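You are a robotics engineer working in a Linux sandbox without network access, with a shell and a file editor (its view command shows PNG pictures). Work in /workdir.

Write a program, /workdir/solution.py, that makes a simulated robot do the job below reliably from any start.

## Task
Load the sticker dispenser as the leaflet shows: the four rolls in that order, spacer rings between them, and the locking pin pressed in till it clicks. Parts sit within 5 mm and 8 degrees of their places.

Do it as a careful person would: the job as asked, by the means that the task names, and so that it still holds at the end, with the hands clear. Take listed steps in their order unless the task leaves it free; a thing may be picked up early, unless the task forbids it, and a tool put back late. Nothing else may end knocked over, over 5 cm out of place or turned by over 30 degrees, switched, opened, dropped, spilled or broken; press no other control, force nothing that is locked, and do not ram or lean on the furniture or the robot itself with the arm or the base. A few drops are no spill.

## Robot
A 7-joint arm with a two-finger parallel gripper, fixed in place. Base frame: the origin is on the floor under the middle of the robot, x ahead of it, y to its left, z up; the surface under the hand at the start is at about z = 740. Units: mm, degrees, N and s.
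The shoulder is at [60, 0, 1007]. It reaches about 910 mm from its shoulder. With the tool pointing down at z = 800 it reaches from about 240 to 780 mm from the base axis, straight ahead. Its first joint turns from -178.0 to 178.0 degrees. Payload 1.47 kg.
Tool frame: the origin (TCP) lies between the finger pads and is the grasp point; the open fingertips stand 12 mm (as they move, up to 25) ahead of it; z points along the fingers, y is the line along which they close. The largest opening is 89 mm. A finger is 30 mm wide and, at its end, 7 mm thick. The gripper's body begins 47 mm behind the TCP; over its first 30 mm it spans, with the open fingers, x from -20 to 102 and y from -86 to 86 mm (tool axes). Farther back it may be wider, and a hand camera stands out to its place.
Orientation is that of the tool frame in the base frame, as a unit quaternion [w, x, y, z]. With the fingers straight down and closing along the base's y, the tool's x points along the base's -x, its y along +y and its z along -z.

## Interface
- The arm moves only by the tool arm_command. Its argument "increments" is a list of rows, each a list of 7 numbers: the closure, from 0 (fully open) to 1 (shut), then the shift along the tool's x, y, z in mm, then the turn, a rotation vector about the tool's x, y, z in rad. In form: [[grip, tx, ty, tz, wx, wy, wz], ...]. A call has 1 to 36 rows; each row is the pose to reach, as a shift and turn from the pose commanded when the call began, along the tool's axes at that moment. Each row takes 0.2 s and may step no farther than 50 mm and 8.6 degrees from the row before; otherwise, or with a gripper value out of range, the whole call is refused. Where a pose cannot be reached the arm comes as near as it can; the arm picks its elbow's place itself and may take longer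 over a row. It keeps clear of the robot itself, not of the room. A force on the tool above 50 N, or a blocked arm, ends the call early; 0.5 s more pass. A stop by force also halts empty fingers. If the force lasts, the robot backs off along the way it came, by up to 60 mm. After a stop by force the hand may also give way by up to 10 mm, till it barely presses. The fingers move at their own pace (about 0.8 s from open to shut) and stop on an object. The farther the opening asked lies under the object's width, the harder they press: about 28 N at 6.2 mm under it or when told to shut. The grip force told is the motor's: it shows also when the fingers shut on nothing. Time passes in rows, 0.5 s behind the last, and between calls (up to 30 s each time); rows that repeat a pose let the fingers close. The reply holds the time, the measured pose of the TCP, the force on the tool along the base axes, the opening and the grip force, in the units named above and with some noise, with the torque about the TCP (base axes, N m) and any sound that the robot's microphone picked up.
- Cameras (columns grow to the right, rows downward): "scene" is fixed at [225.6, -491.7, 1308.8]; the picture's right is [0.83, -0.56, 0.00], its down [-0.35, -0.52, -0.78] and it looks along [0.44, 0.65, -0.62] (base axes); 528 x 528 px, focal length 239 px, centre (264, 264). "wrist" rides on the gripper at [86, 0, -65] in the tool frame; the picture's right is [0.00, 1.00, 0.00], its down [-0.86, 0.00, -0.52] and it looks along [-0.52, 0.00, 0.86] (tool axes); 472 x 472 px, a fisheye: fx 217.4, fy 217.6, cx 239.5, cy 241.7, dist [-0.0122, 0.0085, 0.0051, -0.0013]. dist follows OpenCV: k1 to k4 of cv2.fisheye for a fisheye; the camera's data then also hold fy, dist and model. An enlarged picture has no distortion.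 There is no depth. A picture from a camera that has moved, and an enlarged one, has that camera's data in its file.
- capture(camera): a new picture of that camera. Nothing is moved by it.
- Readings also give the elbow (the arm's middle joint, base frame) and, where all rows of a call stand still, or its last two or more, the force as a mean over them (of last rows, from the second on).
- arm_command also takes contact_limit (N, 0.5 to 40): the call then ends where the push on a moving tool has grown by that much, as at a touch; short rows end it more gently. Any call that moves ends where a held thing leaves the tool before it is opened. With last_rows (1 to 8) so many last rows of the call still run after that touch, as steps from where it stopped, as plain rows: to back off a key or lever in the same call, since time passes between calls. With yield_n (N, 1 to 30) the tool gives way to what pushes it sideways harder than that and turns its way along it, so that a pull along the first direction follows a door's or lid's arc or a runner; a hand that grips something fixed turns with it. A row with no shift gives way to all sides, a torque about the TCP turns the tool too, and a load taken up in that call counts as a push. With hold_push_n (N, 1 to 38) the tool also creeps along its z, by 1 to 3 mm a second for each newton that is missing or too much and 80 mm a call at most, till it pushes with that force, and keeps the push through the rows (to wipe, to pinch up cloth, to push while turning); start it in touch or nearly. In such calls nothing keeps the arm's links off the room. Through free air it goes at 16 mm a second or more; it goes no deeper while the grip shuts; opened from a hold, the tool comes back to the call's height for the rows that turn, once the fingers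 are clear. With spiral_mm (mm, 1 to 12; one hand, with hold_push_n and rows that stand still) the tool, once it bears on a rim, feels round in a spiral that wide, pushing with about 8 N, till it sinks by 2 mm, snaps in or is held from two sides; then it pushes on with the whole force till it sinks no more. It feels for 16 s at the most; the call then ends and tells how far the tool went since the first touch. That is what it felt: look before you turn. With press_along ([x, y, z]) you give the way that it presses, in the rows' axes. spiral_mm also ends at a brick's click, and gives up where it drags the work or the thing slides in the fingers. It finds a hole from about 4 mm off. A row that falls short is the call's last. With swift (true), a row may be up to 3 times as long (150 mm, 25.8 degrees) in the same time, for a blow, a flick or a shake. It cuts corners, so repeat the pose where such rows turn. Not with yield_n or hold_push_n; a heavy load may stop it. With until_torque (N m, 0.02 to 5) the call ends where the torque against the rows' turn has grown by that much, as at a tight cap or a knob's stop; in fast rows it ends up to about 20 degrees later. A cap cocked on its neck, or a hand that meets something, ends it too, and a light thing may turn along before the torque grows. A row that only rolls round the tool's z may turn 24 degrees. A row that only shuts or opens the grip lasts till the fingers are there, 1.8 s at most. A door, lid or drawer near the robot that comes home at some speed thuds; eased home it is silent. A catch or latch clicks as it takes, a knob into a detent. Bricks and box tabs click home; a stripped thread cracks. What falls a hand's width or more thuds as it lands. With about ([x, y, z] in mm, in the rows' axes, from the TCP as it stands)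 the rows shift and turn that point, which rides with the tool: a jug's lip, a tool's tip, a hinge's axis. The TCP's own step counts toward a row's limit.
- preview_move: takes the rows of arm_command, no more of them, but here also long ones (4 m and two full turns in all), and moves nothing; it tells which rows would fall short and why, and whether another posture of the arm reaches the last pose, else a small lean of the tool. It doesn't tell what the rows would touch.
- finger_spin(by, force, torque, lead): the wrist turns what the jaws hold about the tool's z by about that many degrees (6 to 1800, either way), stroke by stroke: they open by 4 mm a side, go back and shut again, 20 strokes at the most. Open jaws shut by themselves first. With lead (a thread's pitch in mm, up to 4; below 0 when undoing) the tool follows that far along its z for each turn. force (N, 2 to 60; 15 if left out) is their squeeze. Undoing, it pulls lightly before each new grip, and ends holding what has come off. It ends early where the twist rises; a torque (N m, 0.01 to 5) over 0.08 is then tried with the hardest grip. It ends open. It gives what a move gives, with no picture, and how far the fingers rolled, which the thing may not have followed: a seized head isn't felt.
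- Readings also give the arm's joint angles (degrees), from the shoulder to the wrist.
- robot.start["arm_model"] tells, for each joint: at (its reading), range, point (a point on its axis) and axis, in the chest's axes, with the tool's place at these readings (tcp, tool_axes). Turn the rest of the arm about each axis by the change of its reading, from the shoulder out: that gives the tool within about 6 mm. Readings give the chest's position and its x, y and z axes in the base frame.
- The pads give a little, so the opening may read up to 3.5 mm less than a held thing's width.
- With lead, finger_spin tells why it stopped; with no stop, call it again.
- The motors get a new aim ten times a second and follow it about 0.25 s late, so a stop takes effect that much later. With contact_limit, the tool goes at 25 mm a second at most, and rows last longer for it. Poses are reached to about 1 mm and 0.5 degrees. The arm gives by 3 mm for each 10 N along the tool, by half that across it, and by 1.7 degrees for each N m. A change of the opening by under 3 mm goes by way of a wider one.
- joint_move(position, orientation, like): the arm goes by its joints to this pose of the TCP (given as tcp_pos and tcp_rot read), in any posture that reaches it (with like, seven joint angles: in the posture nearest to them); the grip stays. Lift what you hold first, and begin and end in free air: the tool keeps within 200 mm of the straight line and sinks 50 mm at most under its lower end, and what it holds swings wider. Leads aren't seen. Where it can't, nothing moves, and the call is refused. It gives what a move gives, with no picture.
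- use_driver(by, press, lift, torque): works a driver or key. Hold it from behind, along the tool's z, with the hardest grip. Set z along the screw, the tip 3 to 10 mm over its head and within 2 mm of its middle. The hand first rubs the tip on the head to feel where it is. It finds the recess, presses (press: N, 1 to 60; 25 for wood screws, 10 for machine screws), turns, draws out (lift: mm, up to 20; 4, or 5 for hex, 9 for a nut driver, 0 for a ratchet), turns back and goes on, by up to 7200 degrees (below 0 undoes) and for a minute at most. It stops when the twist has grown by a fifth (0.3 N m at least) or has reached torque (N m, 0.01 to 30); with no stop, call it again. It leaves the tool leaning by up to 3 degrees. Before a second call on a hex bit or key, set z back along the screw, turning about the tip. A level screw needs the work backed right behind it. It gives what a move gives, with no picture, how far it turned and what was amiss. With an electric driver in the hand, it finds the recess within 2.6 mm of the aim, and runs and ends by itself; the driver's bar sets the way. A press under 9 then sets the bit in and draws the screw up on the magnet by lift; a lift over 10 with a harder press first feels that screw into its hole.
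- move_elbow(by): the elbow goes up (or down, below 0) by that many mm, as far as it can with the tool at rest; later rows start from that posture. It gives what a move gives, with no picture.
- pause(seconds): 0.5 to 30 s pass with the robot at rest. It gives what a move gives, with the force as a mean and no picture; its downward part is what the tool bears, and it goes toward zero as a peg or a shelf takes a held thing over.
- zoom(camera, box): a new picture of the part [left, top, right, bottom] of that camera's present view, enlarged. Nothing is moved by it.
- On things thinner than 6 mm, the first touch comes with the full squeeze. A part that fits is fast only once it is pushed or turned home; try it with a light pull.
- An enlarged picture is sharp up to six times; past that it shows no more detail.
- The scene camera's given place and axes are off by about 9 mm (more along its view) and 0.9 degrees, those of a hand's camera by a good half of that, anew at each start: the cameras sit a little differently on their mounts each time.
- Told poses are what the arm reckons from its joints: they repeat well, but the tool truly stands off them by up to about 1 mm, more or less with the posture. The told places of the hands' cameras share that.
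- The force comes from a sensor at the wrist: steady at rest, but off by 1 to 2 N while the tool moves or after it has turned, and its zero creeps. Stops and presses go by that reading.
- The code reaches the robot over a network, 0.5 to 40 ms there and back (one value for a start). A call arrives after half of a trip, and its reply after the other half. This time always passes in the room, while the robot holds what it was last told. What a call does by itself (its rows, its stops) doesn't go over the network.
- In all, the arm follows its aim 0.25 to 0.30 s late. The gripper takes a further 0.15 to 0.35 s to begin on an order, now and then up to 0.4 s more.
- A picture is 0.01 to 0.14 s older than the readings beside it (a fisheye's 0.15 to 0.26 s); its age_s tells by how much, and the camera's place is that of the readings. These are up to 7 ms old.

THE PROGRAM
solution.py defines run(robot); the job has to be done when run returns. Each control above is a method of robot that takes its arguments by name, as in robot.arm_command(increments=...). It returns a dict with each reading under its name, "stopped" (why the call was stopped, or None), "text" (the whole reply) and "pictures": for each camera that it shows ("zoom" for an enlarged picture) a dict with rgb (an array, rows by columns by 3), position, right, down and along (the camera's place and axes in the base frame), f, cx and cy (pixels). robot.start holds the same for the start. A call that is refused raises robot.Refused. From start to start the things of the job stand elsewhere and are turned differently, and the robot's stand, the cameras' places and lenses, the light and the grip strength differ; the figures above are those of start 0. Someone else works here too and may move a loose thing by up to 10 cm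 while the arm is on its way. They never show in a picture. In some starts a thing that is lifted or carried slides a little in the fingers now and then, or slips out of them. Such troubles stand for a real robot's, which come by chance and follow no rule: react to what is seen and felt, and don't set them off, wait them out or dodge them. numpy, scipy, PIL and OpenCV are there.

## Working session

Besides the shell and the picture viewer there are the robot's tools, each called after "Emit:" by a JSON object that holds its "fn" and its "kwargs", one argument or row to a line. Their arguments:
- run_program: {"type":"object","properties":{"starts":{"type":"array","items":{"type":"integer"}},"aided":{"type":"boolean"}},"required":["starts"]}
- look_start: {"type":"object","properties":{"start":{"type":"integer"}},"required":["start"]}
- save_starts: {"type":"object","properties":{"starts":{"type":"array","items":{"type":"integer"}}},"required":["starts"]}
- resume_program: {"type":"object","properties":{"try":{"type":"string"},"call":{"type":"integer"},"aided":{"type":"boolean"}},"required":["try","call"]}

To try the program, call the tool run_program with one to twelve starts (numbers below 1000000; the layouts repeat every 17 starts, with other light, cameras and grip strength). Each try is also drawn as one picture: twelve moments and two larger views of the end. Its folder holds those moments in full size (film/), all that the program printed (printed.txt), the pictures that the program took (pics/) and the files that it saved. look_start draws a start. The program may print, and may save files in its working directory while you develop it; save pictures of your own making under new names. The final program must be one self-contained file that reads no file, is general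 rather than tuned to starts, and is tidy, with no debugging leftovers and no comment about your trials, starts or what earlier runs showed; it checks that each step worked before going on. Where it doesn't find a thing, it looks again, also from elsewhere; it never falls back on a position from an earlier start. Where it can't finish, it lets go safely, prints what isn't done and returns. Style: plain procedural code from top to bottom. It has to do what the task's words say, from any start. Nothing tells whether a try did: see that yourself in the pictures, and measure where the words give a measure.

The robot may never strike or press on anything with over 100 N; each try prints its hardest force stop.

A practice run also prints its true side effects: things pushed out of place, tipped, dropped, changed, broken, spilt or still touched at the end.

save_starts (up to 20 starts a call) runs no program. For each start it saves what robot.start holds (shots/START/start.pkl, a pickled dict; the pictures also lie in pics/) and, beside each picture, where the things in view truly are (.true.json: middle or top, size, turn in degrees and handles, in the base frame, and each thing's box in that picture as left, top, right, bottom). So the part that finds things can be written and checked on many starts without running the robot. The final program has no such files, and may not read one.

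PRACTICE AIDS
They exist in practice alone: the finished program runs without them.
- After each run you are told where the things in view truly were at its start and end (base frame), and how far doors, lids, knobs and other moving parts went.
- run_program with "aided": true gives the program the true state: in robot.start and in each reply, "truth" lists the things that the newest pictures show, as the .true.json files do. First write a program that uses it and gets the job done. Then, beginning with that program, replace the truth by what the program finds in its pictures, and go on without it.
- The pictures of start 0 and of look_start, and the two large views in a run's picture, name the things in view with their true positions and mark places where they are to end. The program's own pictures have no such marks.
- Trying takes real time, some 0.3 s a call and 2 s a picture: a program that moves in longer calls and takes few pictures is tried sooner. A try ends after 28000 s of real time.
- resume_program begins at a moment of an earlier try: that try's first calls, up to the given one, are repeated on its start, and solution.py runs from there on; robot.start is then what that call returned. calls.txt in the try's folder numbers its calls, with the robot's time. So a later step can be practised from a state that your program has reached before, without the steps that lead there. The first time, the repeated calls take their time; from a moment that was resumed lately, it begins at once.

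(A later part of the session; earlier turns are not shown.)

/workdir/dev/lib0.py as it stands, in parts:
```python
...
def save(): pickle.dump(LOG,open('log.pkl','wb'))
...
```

View /workdir/runs/030_start148/film.png

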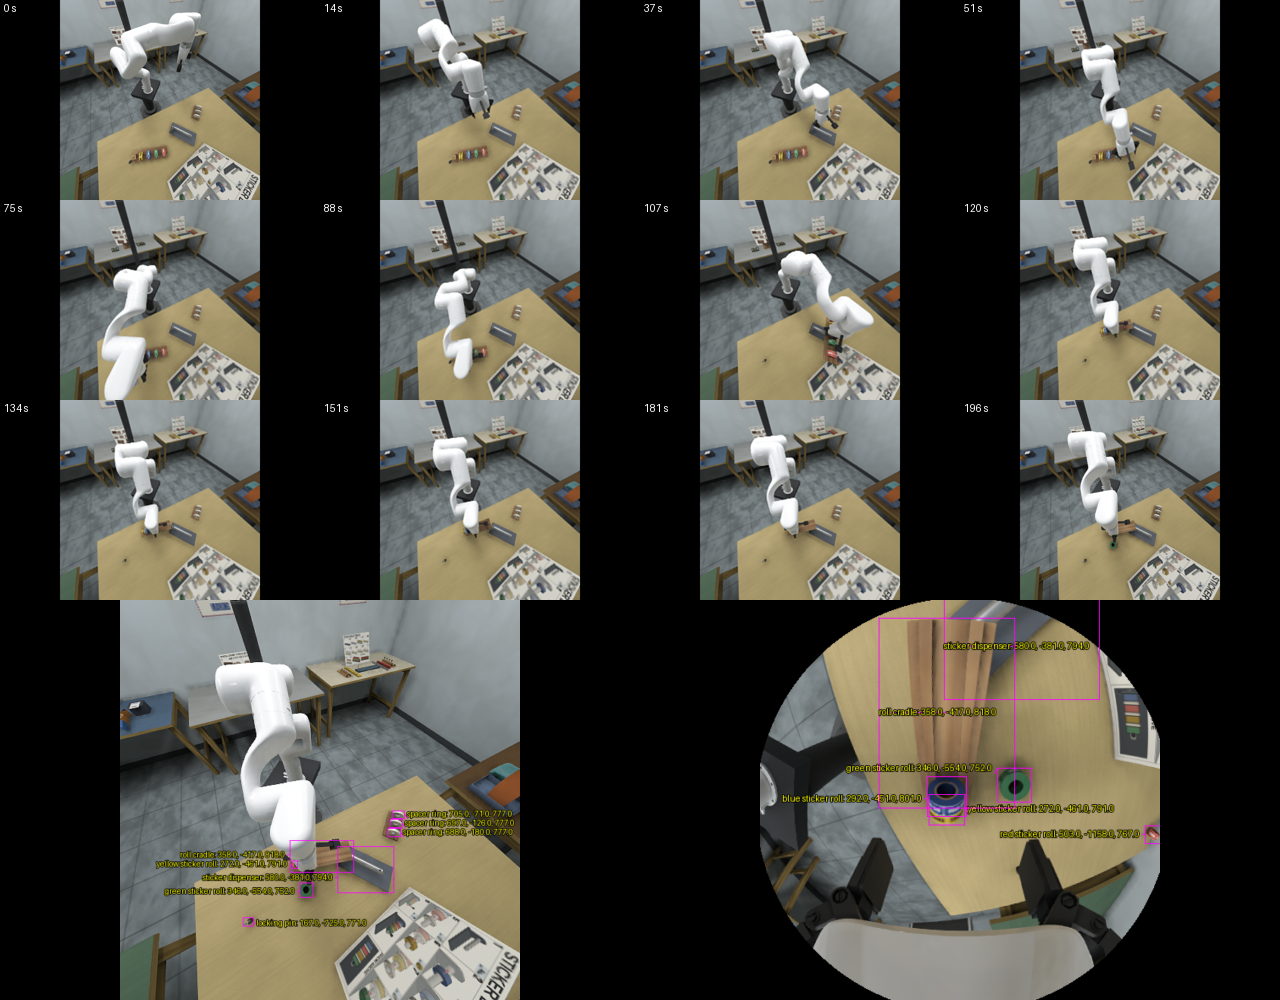

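```bash
cd /workdir && ls runs/030_start148 runs/030_start148/pics | head -120; cat runs/030_start148/calls.txt | cut -c1-200
```

```text
runs/030_start148:
calls.txt
film
film.png
pics
printed.txt
solution.py

runs/030_start148/pics:
000_scene.json
000_scene.png
000_wrist.json
000_wrist.png
003_wrist.json
003_wrist.png
006_wrist.json
006_wrist.png
008_wrist.json
008_wrist.png
013_wrist.json
013_wrist.png
018_wrist.json
018_wrist.png
021_zoom.json
021_zoom.png
023_zoom.json
023_zoom.png
026_zoom.json
026_zoom.png
031_zoom.json
031_zoom.png
035_zoom.json
035_zoom.png
038_wrist.json
038_wrist.png
039_zoom.json
039_zoom.png
042_zoom.json
042_zoom.png
045_zoom.json
045_zoom.png
050_zoom.json
050_zoom.png
060_zoom.json
060_zoom.png
063_wrist.json
063_wrist.png
066_wrist.json
066_wrist.png
1 3.4 s joint_move
2 4.8 s arm_command
3 4.8 s capture
4 7.7 s arm_command
5 7.7 s capture
6 10.7 s arm_command
7 10.7 s capture
8 13.6 s arm_command
9 14.6 s move_elbow
10 15.8 s arm_command
11 15.8 s capture
12 18.7 s arm_command
13 19.7 s move_elbow
14 20.9 s arm_command
15 20.9 s capture
16 30.4 s arm_command
17 30.4 s zoom
18 34.5 s arm_command
19 34.5 s zoom
20 36.7 s arm_command
21 36.7 s zoom
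22 39.8 s arm_command
23 40.7 s move_elbow
24 41.9 s arm_command
25 41.9 s zoom
26 44.2 s arm_command
27 45.2 s move_elbow
28 46.3 s arm_command
29 46.3 s zoom
30 50.6 s arm_command
31 50.6 s capture
32 50.7 s zoom
33 70.1 s arm_command
34 70.1 s zoom
35 75.3 s arm_command
36 75.3 s zoom
37 81.7 s arm_command
38 82.8 s arm_command
39 84.3 s arm_command
40 84.3 s zoom
41 85.5 s arm_command
42 88.2 s arm_command
43 89.8 s arm_command
44 91.4 s arm_command
45 93.5 s arm_command
46 99.0 s arm_command
47 99.0 s zoom
48 100.3 s arm_command
49 102.8 s arm_command
50 102.8 s capture
51 107.3 s arm_command
52 107.3 s capture
53 113.3 s arm_command
54 114.8 s arm_command
55 116.1 s arm_command
56 117.8 s arm_command
57 119.7 s arm_command
58 121.2 s arm_command
59 122.5 s arm_command
60 124.3 s arm_command
61 126.4 s arm_command
62 127.9 s arm_command
63 129.2 s arm_command
64 130.9 s arm_command
65 132.8 s arm_command
66 134.4 s arm_command
67 135.7 s arm_command
68 137.4 s arm_command
69 139.3 s arm_command
70 140.9 s arm_command
71 142.6 s arm_command
72 144.7 s arm_command
73 146.2 s arm_command
74 147.5 s arm_command
75 149.2 s arm_command
76 151.2 s arm_command
77 152.7 s arm_command
78 154.0 s arm_command
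79 155.7 s arm_command
80 157.7 s arm_command
81 159.2 s arm_command
82 160.5 s arm_command
83 162.2 s arm_command
84 164.2 s arm_command
85 165.8 s arm_command
86 167.1 s arm_command
87 170.1 s arm_command
88 172.1 s arm_command
89 173.3 s arm_command
90 174.7 s arm_command
91 177.3 s arm_command
92 178.9 s arm_command
93 181.1 s arm_command
94 183.1 s arm_command
95 184.4 s arm_command
96 185.8 s arm_command
97 187.7 s arm_command
98 189.0 s arm_command
99 192.0 s arm_command
100 193.5 s arm_command
101 194.6 s arm_command
102 196.3 s arm_command
```

```bash
cd /workdir && sed -n 420,900p solution.py
```

```text
def support(shape, pose, views, others=(), enough=0.6):
    """The share of the shape's expected edges that the pictures do show, from 0 to 1.

    A view counts for less where not enough of the shape is in plain view.
    """
    shares = []
    for view in views:
        points, across, colours, share = outline(shape, pose, view, others)
        if len(points) >= 8:
            _, _, strength, offsets = find_edges(view, points, across, colours, 1.0)
            tolerance = max(1.0, 0.6 * pixels_per_mm(view, points.mean(0)))
            shares.append(np.mean(strength * (abs(offsets) < tolerance)) * min(1, share / enough))
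    return sum(shares) / len(views)


def refine(shape, pose, views, reaches, leeway, others=(), axes=np.eye(3), calibrate=False):
    """Pull the shape onto the pictures' edges, looking for them ever nearer.

    leeway is how unsure the pose is: shifts along the axes and turns about them.
    With calibrate, the camera's place on the hand is fitted along with it.
    """
    leeway = np.array(list(leeway) + ([6, 6, 6, 0.8, 0.8, 0.8] if calibrate else [0] * 6), float)
    free, change, mount = np.flatnonzero(leeway), np.zeros(12), world["mount"]

    def poses(values):
        return (frame(turn(axes @ values[3:6]) @ pose[:3, :3], pose[:3, 3] + axes @ values[:3]),
                mount @ frame(turn(values[9:]), values[6:9]))

    def errors(values, matches):
        thing, camera = poses(values)
        return np.concatenate([((project(view, apply(thing, own), view["tool"] @ camera) - goal) * normals).sum(1)
                               for view, own, goal, normals in matches])

    for reach in reaches:
        thing, matches, weights, widths = poses(change)[0], [], [], []
        for view in views:
            points, across, colours, _ = outline(shape, thing, view, others)
            if len(points) >= 8:
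                goal, normals, strength, _ = find_edges(view, points, across, colours, reach)
                scale = pixels_per_mm(view, points.mean(0))
                matches.append((view, apply(inverse(thing), points), goal, normals))
                weights += list(strength / max(1.5, 0.5 * scale) ** 2)
                widths += [0.4 * max(2.0, reach * scale)] * len(points)
        if not matches:
            break
        now = errors(change, matches)
        slopes = np.column_stack([(errors(change + 0.01 * np.eye(12)[k], matches) - now) / 0.01 for k in free])
        step = np.zeros(len(free))
        for _ in range(5):
            trust = np.array(weights) / (1 + ((now + slopes @ step) / widths) ** 2) ** 2
            step = -np.linalg.solve(slopes.T @ (slopes * trust[:, None]) + np.diag(leeway[free] ** -2),
                                    slopes.T @ (trust * now) + change[free] / leeway[free] ** 2)
        change[free] += step
        world["mount"] = poses(change)[1]
    return poses(change)[0]


def best_fit(shape, guesses, views, reaches, leeway, others=(), axes=np.eye(3), enough=0.6):
    """Refine each guess; give the best support and its pose."""
    fits = [refine(shape, guess, views, reaches, leeway, others, axes) for guess in guesses]
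    return max(((support(shape, fit, views, others, enough), fit) for fit in fits), key=lambda entry: entry[0])


# ---------------------------------------------------------------- searching the table

def solids_of(*names):
    """The solids of those things whose places are known, as they stand in the room."""
    return [solid for name in names if name in world["places"]
            for solid in placed(shape_of(name)["faces"], world["places"][name])]


def others_than(*names):
    return {name: pose for name, pose in world["places"].items() if name not in names}


def plan(views, colour, height, others=()):
    """A colour's mask as a map of the places at a height over the table, each from its nearest views.

    What is seen against one of the other things, or is hidden by it, is left out.
    """
    points = GRID + Z * (world["table"] + height)
    total, weights = 0, 1e-6
    for view in views:
        pixels, eye = project(view, points), camera_of(view)[:3, 3]
        seen = in_picture(view, pixels) & (np.linalg.norm(points - eye, axis=-1) < 900)
        feet = eye + (points[seen] - eye) * (eye[2] - world["table"]) / (eye[2] - points[0, 0, 2])
        seen[seen] = ~hidden(feet, eye, view["hand"] + list(others), -4)
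        weight = seen * (400 / np.linalg.norm(points - eye, axis=-1)) ** 8
        total, weights = total + weight * sample(layer(view, colour), pixels), weights + weight
    return (total / weights).astype(np.float32)


def map_table(views):
    """Mark on the map the table top, fading toward its rim, and how much bare table lies round each place."""
    patch = cv2.morphologyEx((plan(views, "table", 0) > 0.5).astype(np.uint8), cv2.MORPH_OPEN, np.ones((5, 5)))
    border = max(cv2.findContours(patch, cv2.RETR_EXTERNAL, cv2.CHAIN_APPROX_SIMPLE)[0], key=cv2.contourArea)
    top = cv2.fillConvexPoly(np.zeros_like(patch), cv2.convexHull(border), 1)
    world["table top"] = (cv2.distanceTransform(top, cv2.DIST_L2, 3) * GRID_STEP / 40 - 0.75).clip(0, 1)
    world["room"] = cv2.distanceTransform(patch & top, cv2.DIST_L2, 3) * GRID_STEP


def peaks(chart, size, count):
    """The places of the map's highest bumps of about that size."""
    chart, places = cv2.GaussianBlur(chart, (0, 0), size / 2 / GRID_STEP), []
    while len(places) < count and chart.max() > 0.08:
        places.append(GRID[np.unravel_index(chart.argmax(), chart.shape)] + Z * world["table"])
        chart[np.linalg.norm(GRID[..., :2] - places[-1][:2], axis=-1) < 1.5 * size] = 0
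    return places


def nearest_views(views, place, count):
    showing = [view for view in views if in_picture(view, project(view, place))]
    return sorted(showing or views, key=lambda view: -pixels_per_mm(view, place))[:count]


def settle_upright(shape, guesses, views, span, others=()):
    """Close in on a thing that stands on the table, from rough guesses; give its support and pose."""
    rough = sweep(shape, guesses, [span * X, span * Y], span / 5, views, others)
    turned = [pose @ frame(turn(Z * angle)) for _, pose in rough for angle in (-6, -3, 0, 3, 6)]
    fine = sweep(shape, turned, [span / 4 * X, span / 4 * Y], 3, views, others)
    return best_fit(shape, [pose for _, pose in fine], views, (8, 5, 3, 2), (10, 10, 3, 0, 0, 5), others)


def search_leaflet(views):
    """The leaflet is the large white thing that stands on the table and faces the robot."""
    fits = []
    for seed in peaks(plan(views, "white", 20) * world["table top"], 100, 2):
        guesses = [frame(turn(Z * (bearing(seed) - 90 + angle)), seed) for angle in range(-50, 51, 10)]
        near = nearest_views(views, seed, 2)
        rough = sweep(SHAPES["leaflet"], guesses, [210 * X, 210 * Y], 18, near)
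        pose = settle_upright(SHAPES["leaflet"], [pose for _, pose in rough], near, 40)[1]
        slid = sweep(SHAPES["leaflet"], [pose], [300 * pose[:3, 0]], 4, near)[0][1]
        fits.append(settle_upright(SHAPES["leaflet"], [slid], near, 20))
    return max(fits, key=lambda fit: fit[0], default=(0, None))


def search_dispenser(views):
    """The dispenser is the large grey thing; what is already on its rod counts as part of it."""
    load = [(shape_of(name)["points"] + [x, 0, ROD_HEIGHT], shape_of(name)["colours"][0])
            for name, x in world["loaded"].items()]
    shape, others, fits = dispenser_shape(*load), solids_of("leaflet"), []
    for seed in peaks(plan(views, "grey", 25, others) * world["table top"], 80, 2):
        guesses = [frame(turn(Z * angle), seed) for angle in range(0, 360, 15)]
        near = nearest_views(views, seed, 2)
        pose = settle_upright(shape, guesses, near, 45, others)[1]
        slid = sweep(shape, [pose], [80 * pose[:3, 0]], 3, near, others)[0][1]
        fits.append(best_fit(shape, [pose, slid], near, (8, 5, 3, 2), (10, 10, 3, 0, 0, 5), others))
    return max(fits, key=lambda fit: fit[0], default=(0, None))


def fit_disc(kind, place, span, views, others, tilts=(0, 90)):
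    """Find a disc within a span round a place, on the table, a cradle or the plate; give its support and pose.

    tilts are the slopes of its axis to be tried: 0 on its rim, 90 on a face.
    """
    beside_plate = (abs(apply(inverse(world["places"]["dispenser"]), place)) - PLATE)[:2].max()
    grounds = [5] * int(beside_plate > -span) + [PLATE[2]] * int(beside_plate < span)
    shape, rough = SHAPES[kind], []
    for ground, tilt in product(grounds, tilts):
        height = ground + shape["radius"] * np.cos(np.radians(tilt)) + shape["half"] * np.sin(np.radians(tilt))
        angles = {0: range(0, 180, 12), 90: (0,)}.get(tilt, range(0, 360, 20))
        middle = [place[0], place[1], world["table"] + height]
        guesses = [frame(turn(Z * angle) @ turn(-Y * tilt), middle) for angle in angles]
        rough += sweep(shape, guesses, [span * X, span * Y], 3.5, views, others, 2 if tilt else 3)
    guesses = [pose for _, pose in sorted(rough, key=lambda entry: -entry[0])[:7]]
    return best_fit(shape, guesses, views, (5, 4, 3, 2, 1.5, 1), (5, 5, 5, 6, 6, 6), others)


def search_discs(kind, views):
    """The likely poses of discs of a kind that are not yet on the rod, the likeliest first."""
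    shape, others = SHAPES[kind], solids_of("leaflet", "dispenser", *world["loaded"])
    tall = solids_of("leaflet", *world["loaded"]) + solids_of("dispenser")[1:]
    chart = np.maximum(*(plan(views, shape["colours"][0], height, tall) for height in (15, 40)))
    found = []
    for seed in peaks(chart * np.sqrt(world["table top"]), 24, 9 if kind == "ring" else 3):
        near = nearest_views(views, seed, 2)
        pose = fit_disc(kind, seed, 24, near, others)[1]
        score = rate(shape, pose, np.zeros((1, 3)), near, 3, others)[0]
        if all(distance(pose, other) > 15 for _, other in found):
            found.append((score, pose))
    return sorted(found, key=lambda entry: -entry[0])


def turn_core_forward(pose, views, others):
    """Point a roll's x out of the face that shows its cardboard core; the other face is plain."""
    circle = lathe([(0, 1)], sides=24)
    evidence = 0.0
    for view, side in product(views, (-1, 1)):
        eye = camera_of(view)[:3, 3]
        facing = side * pose[:3, 0] @ unit(eye - apply(pose, side * 12 * X))
        core, rest = (apply(pose, side * 12 * X + radius * circle) for radius in (14.7, 20))
        seen = in_picture(view, project(view, core)) & ~hidden(core, eye, view["hand"] + others)
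        if facing > 0.15 and seen.sum() > 5:
            inner, outer = (np.array(tints(sample(view["image"], project(view, ring[seen])))) for ring in (core, rest))
            evidence += side * facing * (np.median(np.linalg.norm((inner - outer)[:2], axis=0)) - 0.1)
    return pose if evidence >= 0 else pose @ frame(turn(Z * 180))


def slide_cradle(name, pose, span, views, others):
    """Settle where a cradle ends and which way round it stands; give its support and pose."""
    both = [pose, pose @ frame(turn(Z * 180))]
    guesses = [guess for _, guess in sweep(SHAPES[name], both, [span * pose[:3, 0], 4 * pose[:3, 1]], 3, views, others)]
    return best_fit(SHAPES[name], guesses, views, (5, 4, 3, 2, 1.5), (6, 6, 0.5, 0, 0, 2), others)


def place_cradles(views):
    """Note where the wooden things stand: the rolls' long cradle and the rings' short tray."""
    world["places"] = others_than("cradle", "tray")
    others = solids_of(*world["places"])
    wood = plan(views, "wood", 8, others) * world["table top"]
    patches = cv2.morphologyEx((wood > 0.4).astype(np.uint8), cv2.MORPH_CLOSE, np.ones((7, 7)))
    borders = sorted(cv2.findContours(patches, cv2.RETR_EXTERNAL, cv2.CHAIN_APPROX_NONE)[0], key=cv2.contourArea)
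    boxes = sorted(map(cv2.minAreaRect, borders[-2:]), key=lambda entry: -max(entry[1]))
    for name, (middle, (length, width), angle) in zip(("cradle", "tray"), boxes):
        seed = GRID[0, 0] + [middle[0] * GRID_STEP, middle[1] * GRID_STEP, world["table"]]
        guesses = [frame(turn(Z * (angle + 90 * (length < width) + more)), seed) for more in range(-12, 13, 6)]
        near = nearest_views(views, seed, 2)
        share, pose = slide_cradle(name, settle_upright(SHAPES[name], guesses, near, 30, others)[1], 60, near, others)
        if share > 0.25:
            world["places"][name] = pose


def search_pin(views):
    """The places of small black spots with table or wood all round them, the clearest first."""
    others, charts = solids_of("leaflet", "dispenser", *world["loaded"]), []
    for height in 12, 35, 58:
        around = cv2.GaussianBlur(plan(views, "table", height) + plan(views, "wood", height), (0, 0), 25 / GRID_STEP)
        charts.append(3 * plan(views, "black", height, others) * around.clip(0, 1) ** 3)
    return peaks(np.maximum.reduce(charts) * np.sqrt(world["table top"]), 20, 4)


def locate_head(place, span, heights, views):
    """The point within a span round a place at which the pictures agree on a dark, colourless spot."""
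    ticks, votes = np.arange(-span, span + 1, span / 20), []
    points = box(place[0] + ticks, place[1] + ticks, [0]) + np.outer(world["table"] + heights, Z)[:, None]
    for view in views:
        scale, pixels = pixels_per_mm(view, place), project(view, points)
        dark = -tints(view["image"])[2].astype(np.float32)
        spot = cv2.GaussianBlur(dark, (0, 0), 6 * scale) - cv2.GaussianBlur(dark, (0, 0), 16 * scale)
        votes.append(sample(spot * layer(view, "steel", 6 * scale), pixels) * in_picture(view, pixels))
    agreed = np.sqrt(np.clip(votes, 0, None)).sum(0)
    return points[np.unravel_index(agreed.argmax(), agreed.shape)]


def fit_pin(place, span, views, others):
    """Find the pin within a span round a place, standing on its tip or lying; give its support and pose."""
    high, low = (locate_head(place, span, heights, views) for heights in (np.arange(46, 70, 2), np.arange(8, 34, 2)))
    lying = [along(heading(angle) + rise * Z, low) for angle in range(0, 360, 6) for rise in (-0.3, -0.1, 0.1, 0.3)
             if low[2] + PIN_TIP * rise > world["table"] - 6]
    fits = []
    for guesses, leeway in ([along(-Z, high)], (3, 3, 3, 1, 1, 0)), (lying, (3, 3, 3, 5, 5, 5)):
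        rough = sweep(SHAPES["pin"], guesses, [2 * X, 2 * Y, 4 * Z], 2, views, others, 4)
        fits.append(best_fit(SHAPES["pin"], [pose for _, pose in rough], views, (4, 3, 2, 1.5, 1, 1), leeway, others))
    return max(fits, key=lambda fit: fit[0])


def read_order(leaflet, view):
    """The rolls' colours in the leaflet's view from above, from the upright on, and how clear they are."""
    shares = {}
    for slot, colour in product(range(4), ROLLS):
        patch = [(74.5 + 21.7 * slot + x) * X + v * SHEET_UP for x, v in product((-3, 0, 3), range(38, 59, 4))]
        shares[slot, colour] = sample(layer(view, colour), project(view, apply(leaflet, patch))).mean()
    order = max(permutations(ROLLS), key=lambda order: sum(shares[entry] for entry in enumerate(order)))
    return order, min(shares[entry] for entry in enumerate(order))


# ---------------------------------------------------------------- moving

def note(reply):
    """Keep the readings of a reply, and the commanded pose in step with them."""
    w, x, y, z = reply["tcp_rot"]
    arm["tool"] = frame(Rotation.from_quat([x, y, z, w]).as_matrix(), reply["tcp_pos"])
    arm.update(opening=reply["grip_width"], force=np.array(reply["wrist_force"]), joints=reply["joint angles"])
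    arm["clicked"] = arm.get("clicked") or "snap" in str(reply.get("heard"))
    arm.setdefault("aim", arm["tool"])
    return reply


def between(a, b, share):
    return frame(turn(share * turn_of(b[:3, :3] @ a[:3, :3].T)) @ a[:3, :3], a[:3, 3] + share * (b - a)[:3, 3])


def angle_apart(a, b):
    return np.linalg.norm(turn_of(a[:3, :3].T @ b[:3, :3]))


def apart(a, b):
    """How far two poses are apart; a degree counts as 2 mm."""
    return max(distance(a, b), 2 * angle_apart(a, b))


def line(start, goal, step):
    count = max(1, int(np.ceil(max(distance(start, goal) / step, angle_apart(start, goal) / 8.1))))
    return [between(start, goal, (k + 1) / count) for k in range(count)]


def send(poses, opening=None, **options):
    """Run through the poses; give the reason if the arm did not get to the last."""
    if opening is not None:
        arm["grip"] = float(np.clip(1 - opening / FULL_OPENING, 0, 1))
    for first in range(0, len(poses), 36):
        start, chunk = arm["aim"], poses[first:first + 36]
        steps = [inverse(start) @ pose for pose in chunk]
        rows = [[arm["grip"], *step[:3, 3].tolist(), *np.radians(turn_of(step[:3, :3])).tolist()] for step in steps]
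        stopped = note(arm["robot"].arm_command(increments=rows, **options))["stopped"]
        arm["aim"] = chunk[-1]
        short = apart(arm["aim"], arm["tool"]) > 4 and first + 36 >= len(poses)
        if stopped or short and np.linalg.norm(arm["force"]) < 4:
            way = [pose for a, b in zip([start] + chunk, chunk) for pose in line(a, b, 0.25)]
            nearest = min(way, key=lambda pose: distance(pose, arm["tool"]))
            arm["aim"] = nearest if apart(nearest, arm["tool"]) < 2 else arm["tool"]
        if arm["held"] and (arm["opening"] < arm["least opening"] or "left the tool" in str(stopped)):
            name, arm["held"] = arm["held"][0], None
            raise Trouble(f"the part '{name}' has slipped out of the fingers")
        if stopped or short:
            return stopped or "the arm fell short"
    return None


def rest(poses):
    """Run through the poses in free air and come to rest."""
    stopped = send(poses + poses[-1:] * 2)
    if stopped and apart(arm["tool"], poses[-1]) < 15:
        stopped = send(poses[-1:] * 4)
    if stopped:
        raise Trouble(f"a move ended early ({stopped})")
    arm["aim"] = between(arm["aim"], arm["tool"], 0.3)


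def move(goal, step=20):
    rest(line(arm["aim"], goal, step))


def feel(goal, limit, step=5.0, tries=2):
    """Go straight to the goal, but end at a touch that is felt on each try; tell whether the goal was reached."""
    return any(not send(line(arm["aim"], goal, step), contact_limit=limit) for _ in range(tries))


def set_opening(opening):
    send([arm["aim"]], opening)


def posture(pose):
    """With the elbow up: the wrist's distance from the shoulder, and the angles of the last two joints."""
    ahead = pose[:3, 2]
    flange = forearm = pose[:3, 3] - WRIST_LENGTH * ahead - SHOULDER
    for _ in range(4):
        offset = unit(forearm - (forearm @ ahead) * ahead)
        wrist = flange - WRIST_OFFSET * offset
        stretch = np.linalg.norm(wrist)
        corner = (FOREARM ** 2 + stretch ** 2 - UPPER_ARM ** 2) / (2 * FOREARM * stretch)
        forearm = turn(unit(np.cross(Z, wrist)) * (np.degrees(np.arccos(min(corner, 1))) + FOREARM_BEND)) @ wrist
    bend = angle_between(forearm, ahead) * np.sign(np.cross(forearm, ahead) @ np.cross(Z, wrist))
    return stretch, bend, np.degrees(np.arctan2(-offset @ pose[:3, 1], offset @ pose[:3, 0]))


def reachable(pose, spare=6):
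    """Can the arm take the pose with something to spare, in mm of stretch and half as many degrees?"""
    stretch, bend, roll = posture(pose)
    return 240 < stretch < UPPER_ARM + FOREARM - 8 - spare and 7 + spare / 2 < bend < 165 and abs(roll) < 166 - spare / 2


def room_for(shape, pose, places):
    """About how near a shape comes to the table and to the things at these places, up to 30 mm."""
    least = min(30.0, (shape["points"] @ pose[2, :3]).min() + pose[2, 3] - world["table"])
    for name, place in places.items():
        if distance(pose, place) < shape["size"] + shape_of(name)["size"]:
            least = gap(shape, pose, shape_of(name), place, least)
    return least


def clearance(pose, opening, places=None, held=None):
    """The room for the hand, with what it holds."""
    movers = [(hand_shape(round(opening)), pose)] + ([(shape_of(held[0]), pose @ held[1])] if held else [])
    return min(room_for(shape, at, world["places"] if places is None else places) for shape, at in movers)


def lifted(pose, height=TRAVEL_HEIGHT):
    return shifted(pose, Z * max(world["table"] + height - pose[2, 3], 0))


def way_out(pose, backward=True):
    """Poses that lead from the work up to travelling height, at first straight back or upward between the pads."""
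    direction = -pose[:3, 2] if backward else unit(Z - pose[:3, 1] * pose[2, 1])
    way = [shifted(pose, length * direction) for length in (0, 12, 30, 60)]
    return way + [lifted(way[-1])]


def follow(way, step=20):
    rest([pose for a, b in zip([arm["aim"]] + way, way) for pose in line(a, b, step)])


def ease_in(goal, direction, near):
    """Push the held part straight on to the goal, giving way sideways where it binds.

    A head-on stop at the outset ends it, or a firm one within the distance near of the goal. Gives how far the hand stays short.
    """
    free, stuck = arm["force"], 0
    length = left = (goal - arm["tool"])[:3, 3] @ direction
    marks = [length]
    while marks[-1] > 0:
        marks.append(max(0, marks[-1] - (1 if marks[-1] < 6 else 2 if marks[-1] > length - 24 or marks[-1] < 11 else 5)))
    for _ in range(25):
        ahead = [mark for mark in marks if mark < (goal - arm["aim"])[:3, 3] @ direction - 0.3] or [0]
        stopped = send([shifted(goal, -mark * direction) for mark in ahead], contact_limit=3.5)
        if stopped:
            send([shifted(arm["aim"], direction)] * 3)
        before, left, push = left, (goal - arm["tool"])[:3, 3] @ direction, arm["force"] - free
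        against, stuck = -push @ direction, stuck + 1 if left > before - 0.5 else 0
        sideways = push + against * direction
        missed = left > length - 7 and against > 2 and np.linalg.norm(sideways) < 0.4 * against
        if not stopped or missed or stuck > 2 or left < near and against > 3:
            break
        goal = shifted(goal, np.clip(0.2 * sideways, -0.7, 0.7))
    return left


def polar(pose):
    """A pose as azimuth, radius and height about the first joint, the tool's spin, and its lean."""
    out = pose[:3, 3] - SHOULDER
    local = turn(-Z * bearing(out)) @ pose[:3, :3]
    lean, roll = turn_onto(-Z, local[:, 2]), posture(pose)[2]
    spin = wrap(bearing(lean.T @ local[:, 0]) + roll) - roll
    return np.array([bearing(out), np.hypot(out[0], out[1]), pose[2, 3], spin, *turn_of(lean)])


def from_polar(azimuth, radius, height, spin, *lean):
    """Without spin and lean the fingers point down, with the camera on the side away from the robot."""
    rotation = turn(Z * azimuth) @ turn(lean) @ turn(Z * spin) @ turn(X * 180)
    return frame(rotation, SHOULDER * [1, 1, 0] + radius * heading(azimuth) + height * Z)


def swing(goal, radius, height):
    """Poses that lead up to a height and round to the goal; if a radius is given, at that radius."""
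    up, over = lifted(arm["aim"], height), lifted(goal, height)
    first, last = polar(up), polar(over)
    first[1], last[1] = radius or first[1], radius or last[1]
    dense = [from_polar(*(first + (last - first) * s)) for s in np.linspace(0, 1, 120)]
    way = line(arm["aim"], up, 30)
    for pose, following in zip(dense, dense[1:] + [over]):
        if distance(way[-1], following) > 30 or angle_apart(way[-1], following) > 8:
            way += line(way[-1], pose, 30)
    return way + line(way[-1], over, 30) + (line(over, goal, 30) if distance(over, goal) > 0 else [])


def risk_of(way):
    """How badly a disc could fall on this way: worse from high up, and worse on to things than on to bare table."""
    places = np.array([pose[:3, 3] for pose in way])
    clutter = np.clip(1.5 - sample(world["room"], (places - GRID[0, 0])[:, :2] / GRID_STEP) / 40, 0, 1)
    return np.sum((clutter + 0.3) * (places[:, 2] - world["table"] - 40))


def plan_travel(goal):
    """The plainest swing to the goal that is in reach and keeps clear of things, or failing that the best.

    A disc is carried low and over bare table, as far as that can be done.
    """
    ends, rated = np.array([polar(arm["aim"])[1], polar(goal)[1]]), []
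    radii = [None] + sorted(range(380, 740, 35), key=lambda radius: np.sum((ends - radius) ** 2))
    heights = [TRAVEL_HEIGHT, TRAVEL_HEIGHT + 35]
    ways = (swing(goal, radius, height) for height in heights for radius in radii)
    if arm["held"] and arm["held"][0] != "pin":
        ways = sorted((swing(goal, radius, height) for height in [CARRY_HEIGHT] + heights for radius in radii), key=risk_of)
    for way in ways:
        gaps = [clearance(pose, arm["opening"], held=arm["held"]) for pose in [arm["aim"]] + way]
        beyond = sum(not reachable(pose, 0) for pose in way[:-1])
        rated.append((min(gaps) - min(20, gaps[0], gaps[-1]) - 3 * beyond, way))
        if rated[-1][0] > -1:
            break
    return max(rated, key=lambda entry: entry[0])[1]


def survey_pose(azimuth, attempt=0):
    return from_polar(azimuth, 460 + 50 * (attempt % 2), world["table"] + 320, 0, 0, -22, 0)


def unfold(pose):
    """Go to a pose by the joints, so that the elbow is up and the wrist untwisted."""
    x, y, z, w = Rotation.from_matrix(pose[:3, :3]).as_quat().tolist()
    try:
```

```bash
cd /workdir && python3 - <<'E'
from PIL import Image, ImageDraw
import glob
fs=['039_zoom','042_zoom','045_zoom','050_zoom','060_zoom','063_wrist','066_wrist','038_wrist']
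W=470
im=Image.new('RGB',(W*4,W*2))
for i,f in enumerate(fs):
    a=Image.open(f'runs/030_start148/pics/{f}.png').convert('RGB').resize((W,W))
    ImageDraw.Draw(a).text((5,5),f,fill='red')
    im.paste(a,((i%4)*W,(i//4)*W))
im.save('/tmp/m148.png')
E
ls runs/030_start148/film; cat runs/030_start148/printed.txt | head
```

```text
00_0s.png
01_14s.png
02_37s.png
03_51s.png
04_75s.png
05_88s.png
06_107s.png
07_120s.png
08_134s.png
09_151s.png
10_181s.png
11_196s.png
Trying again: the dispenser is not where it was
Trying again: a move ended early (the arm fell short)
Trying again: a move ended early (the arm fell short)
Trying again: a move ended early (the arm fell short)
Trying again: a move ended early (the arm fell short)
Trying again: a move ended early (the arm fell short)
Trying again: a move ended early (the arm fell short)
Trying again: a move ended early (the arm fell short)
Trying again: a move ended early (the arm fell short)
Trying again: a move ended early (the arm fell short)
```

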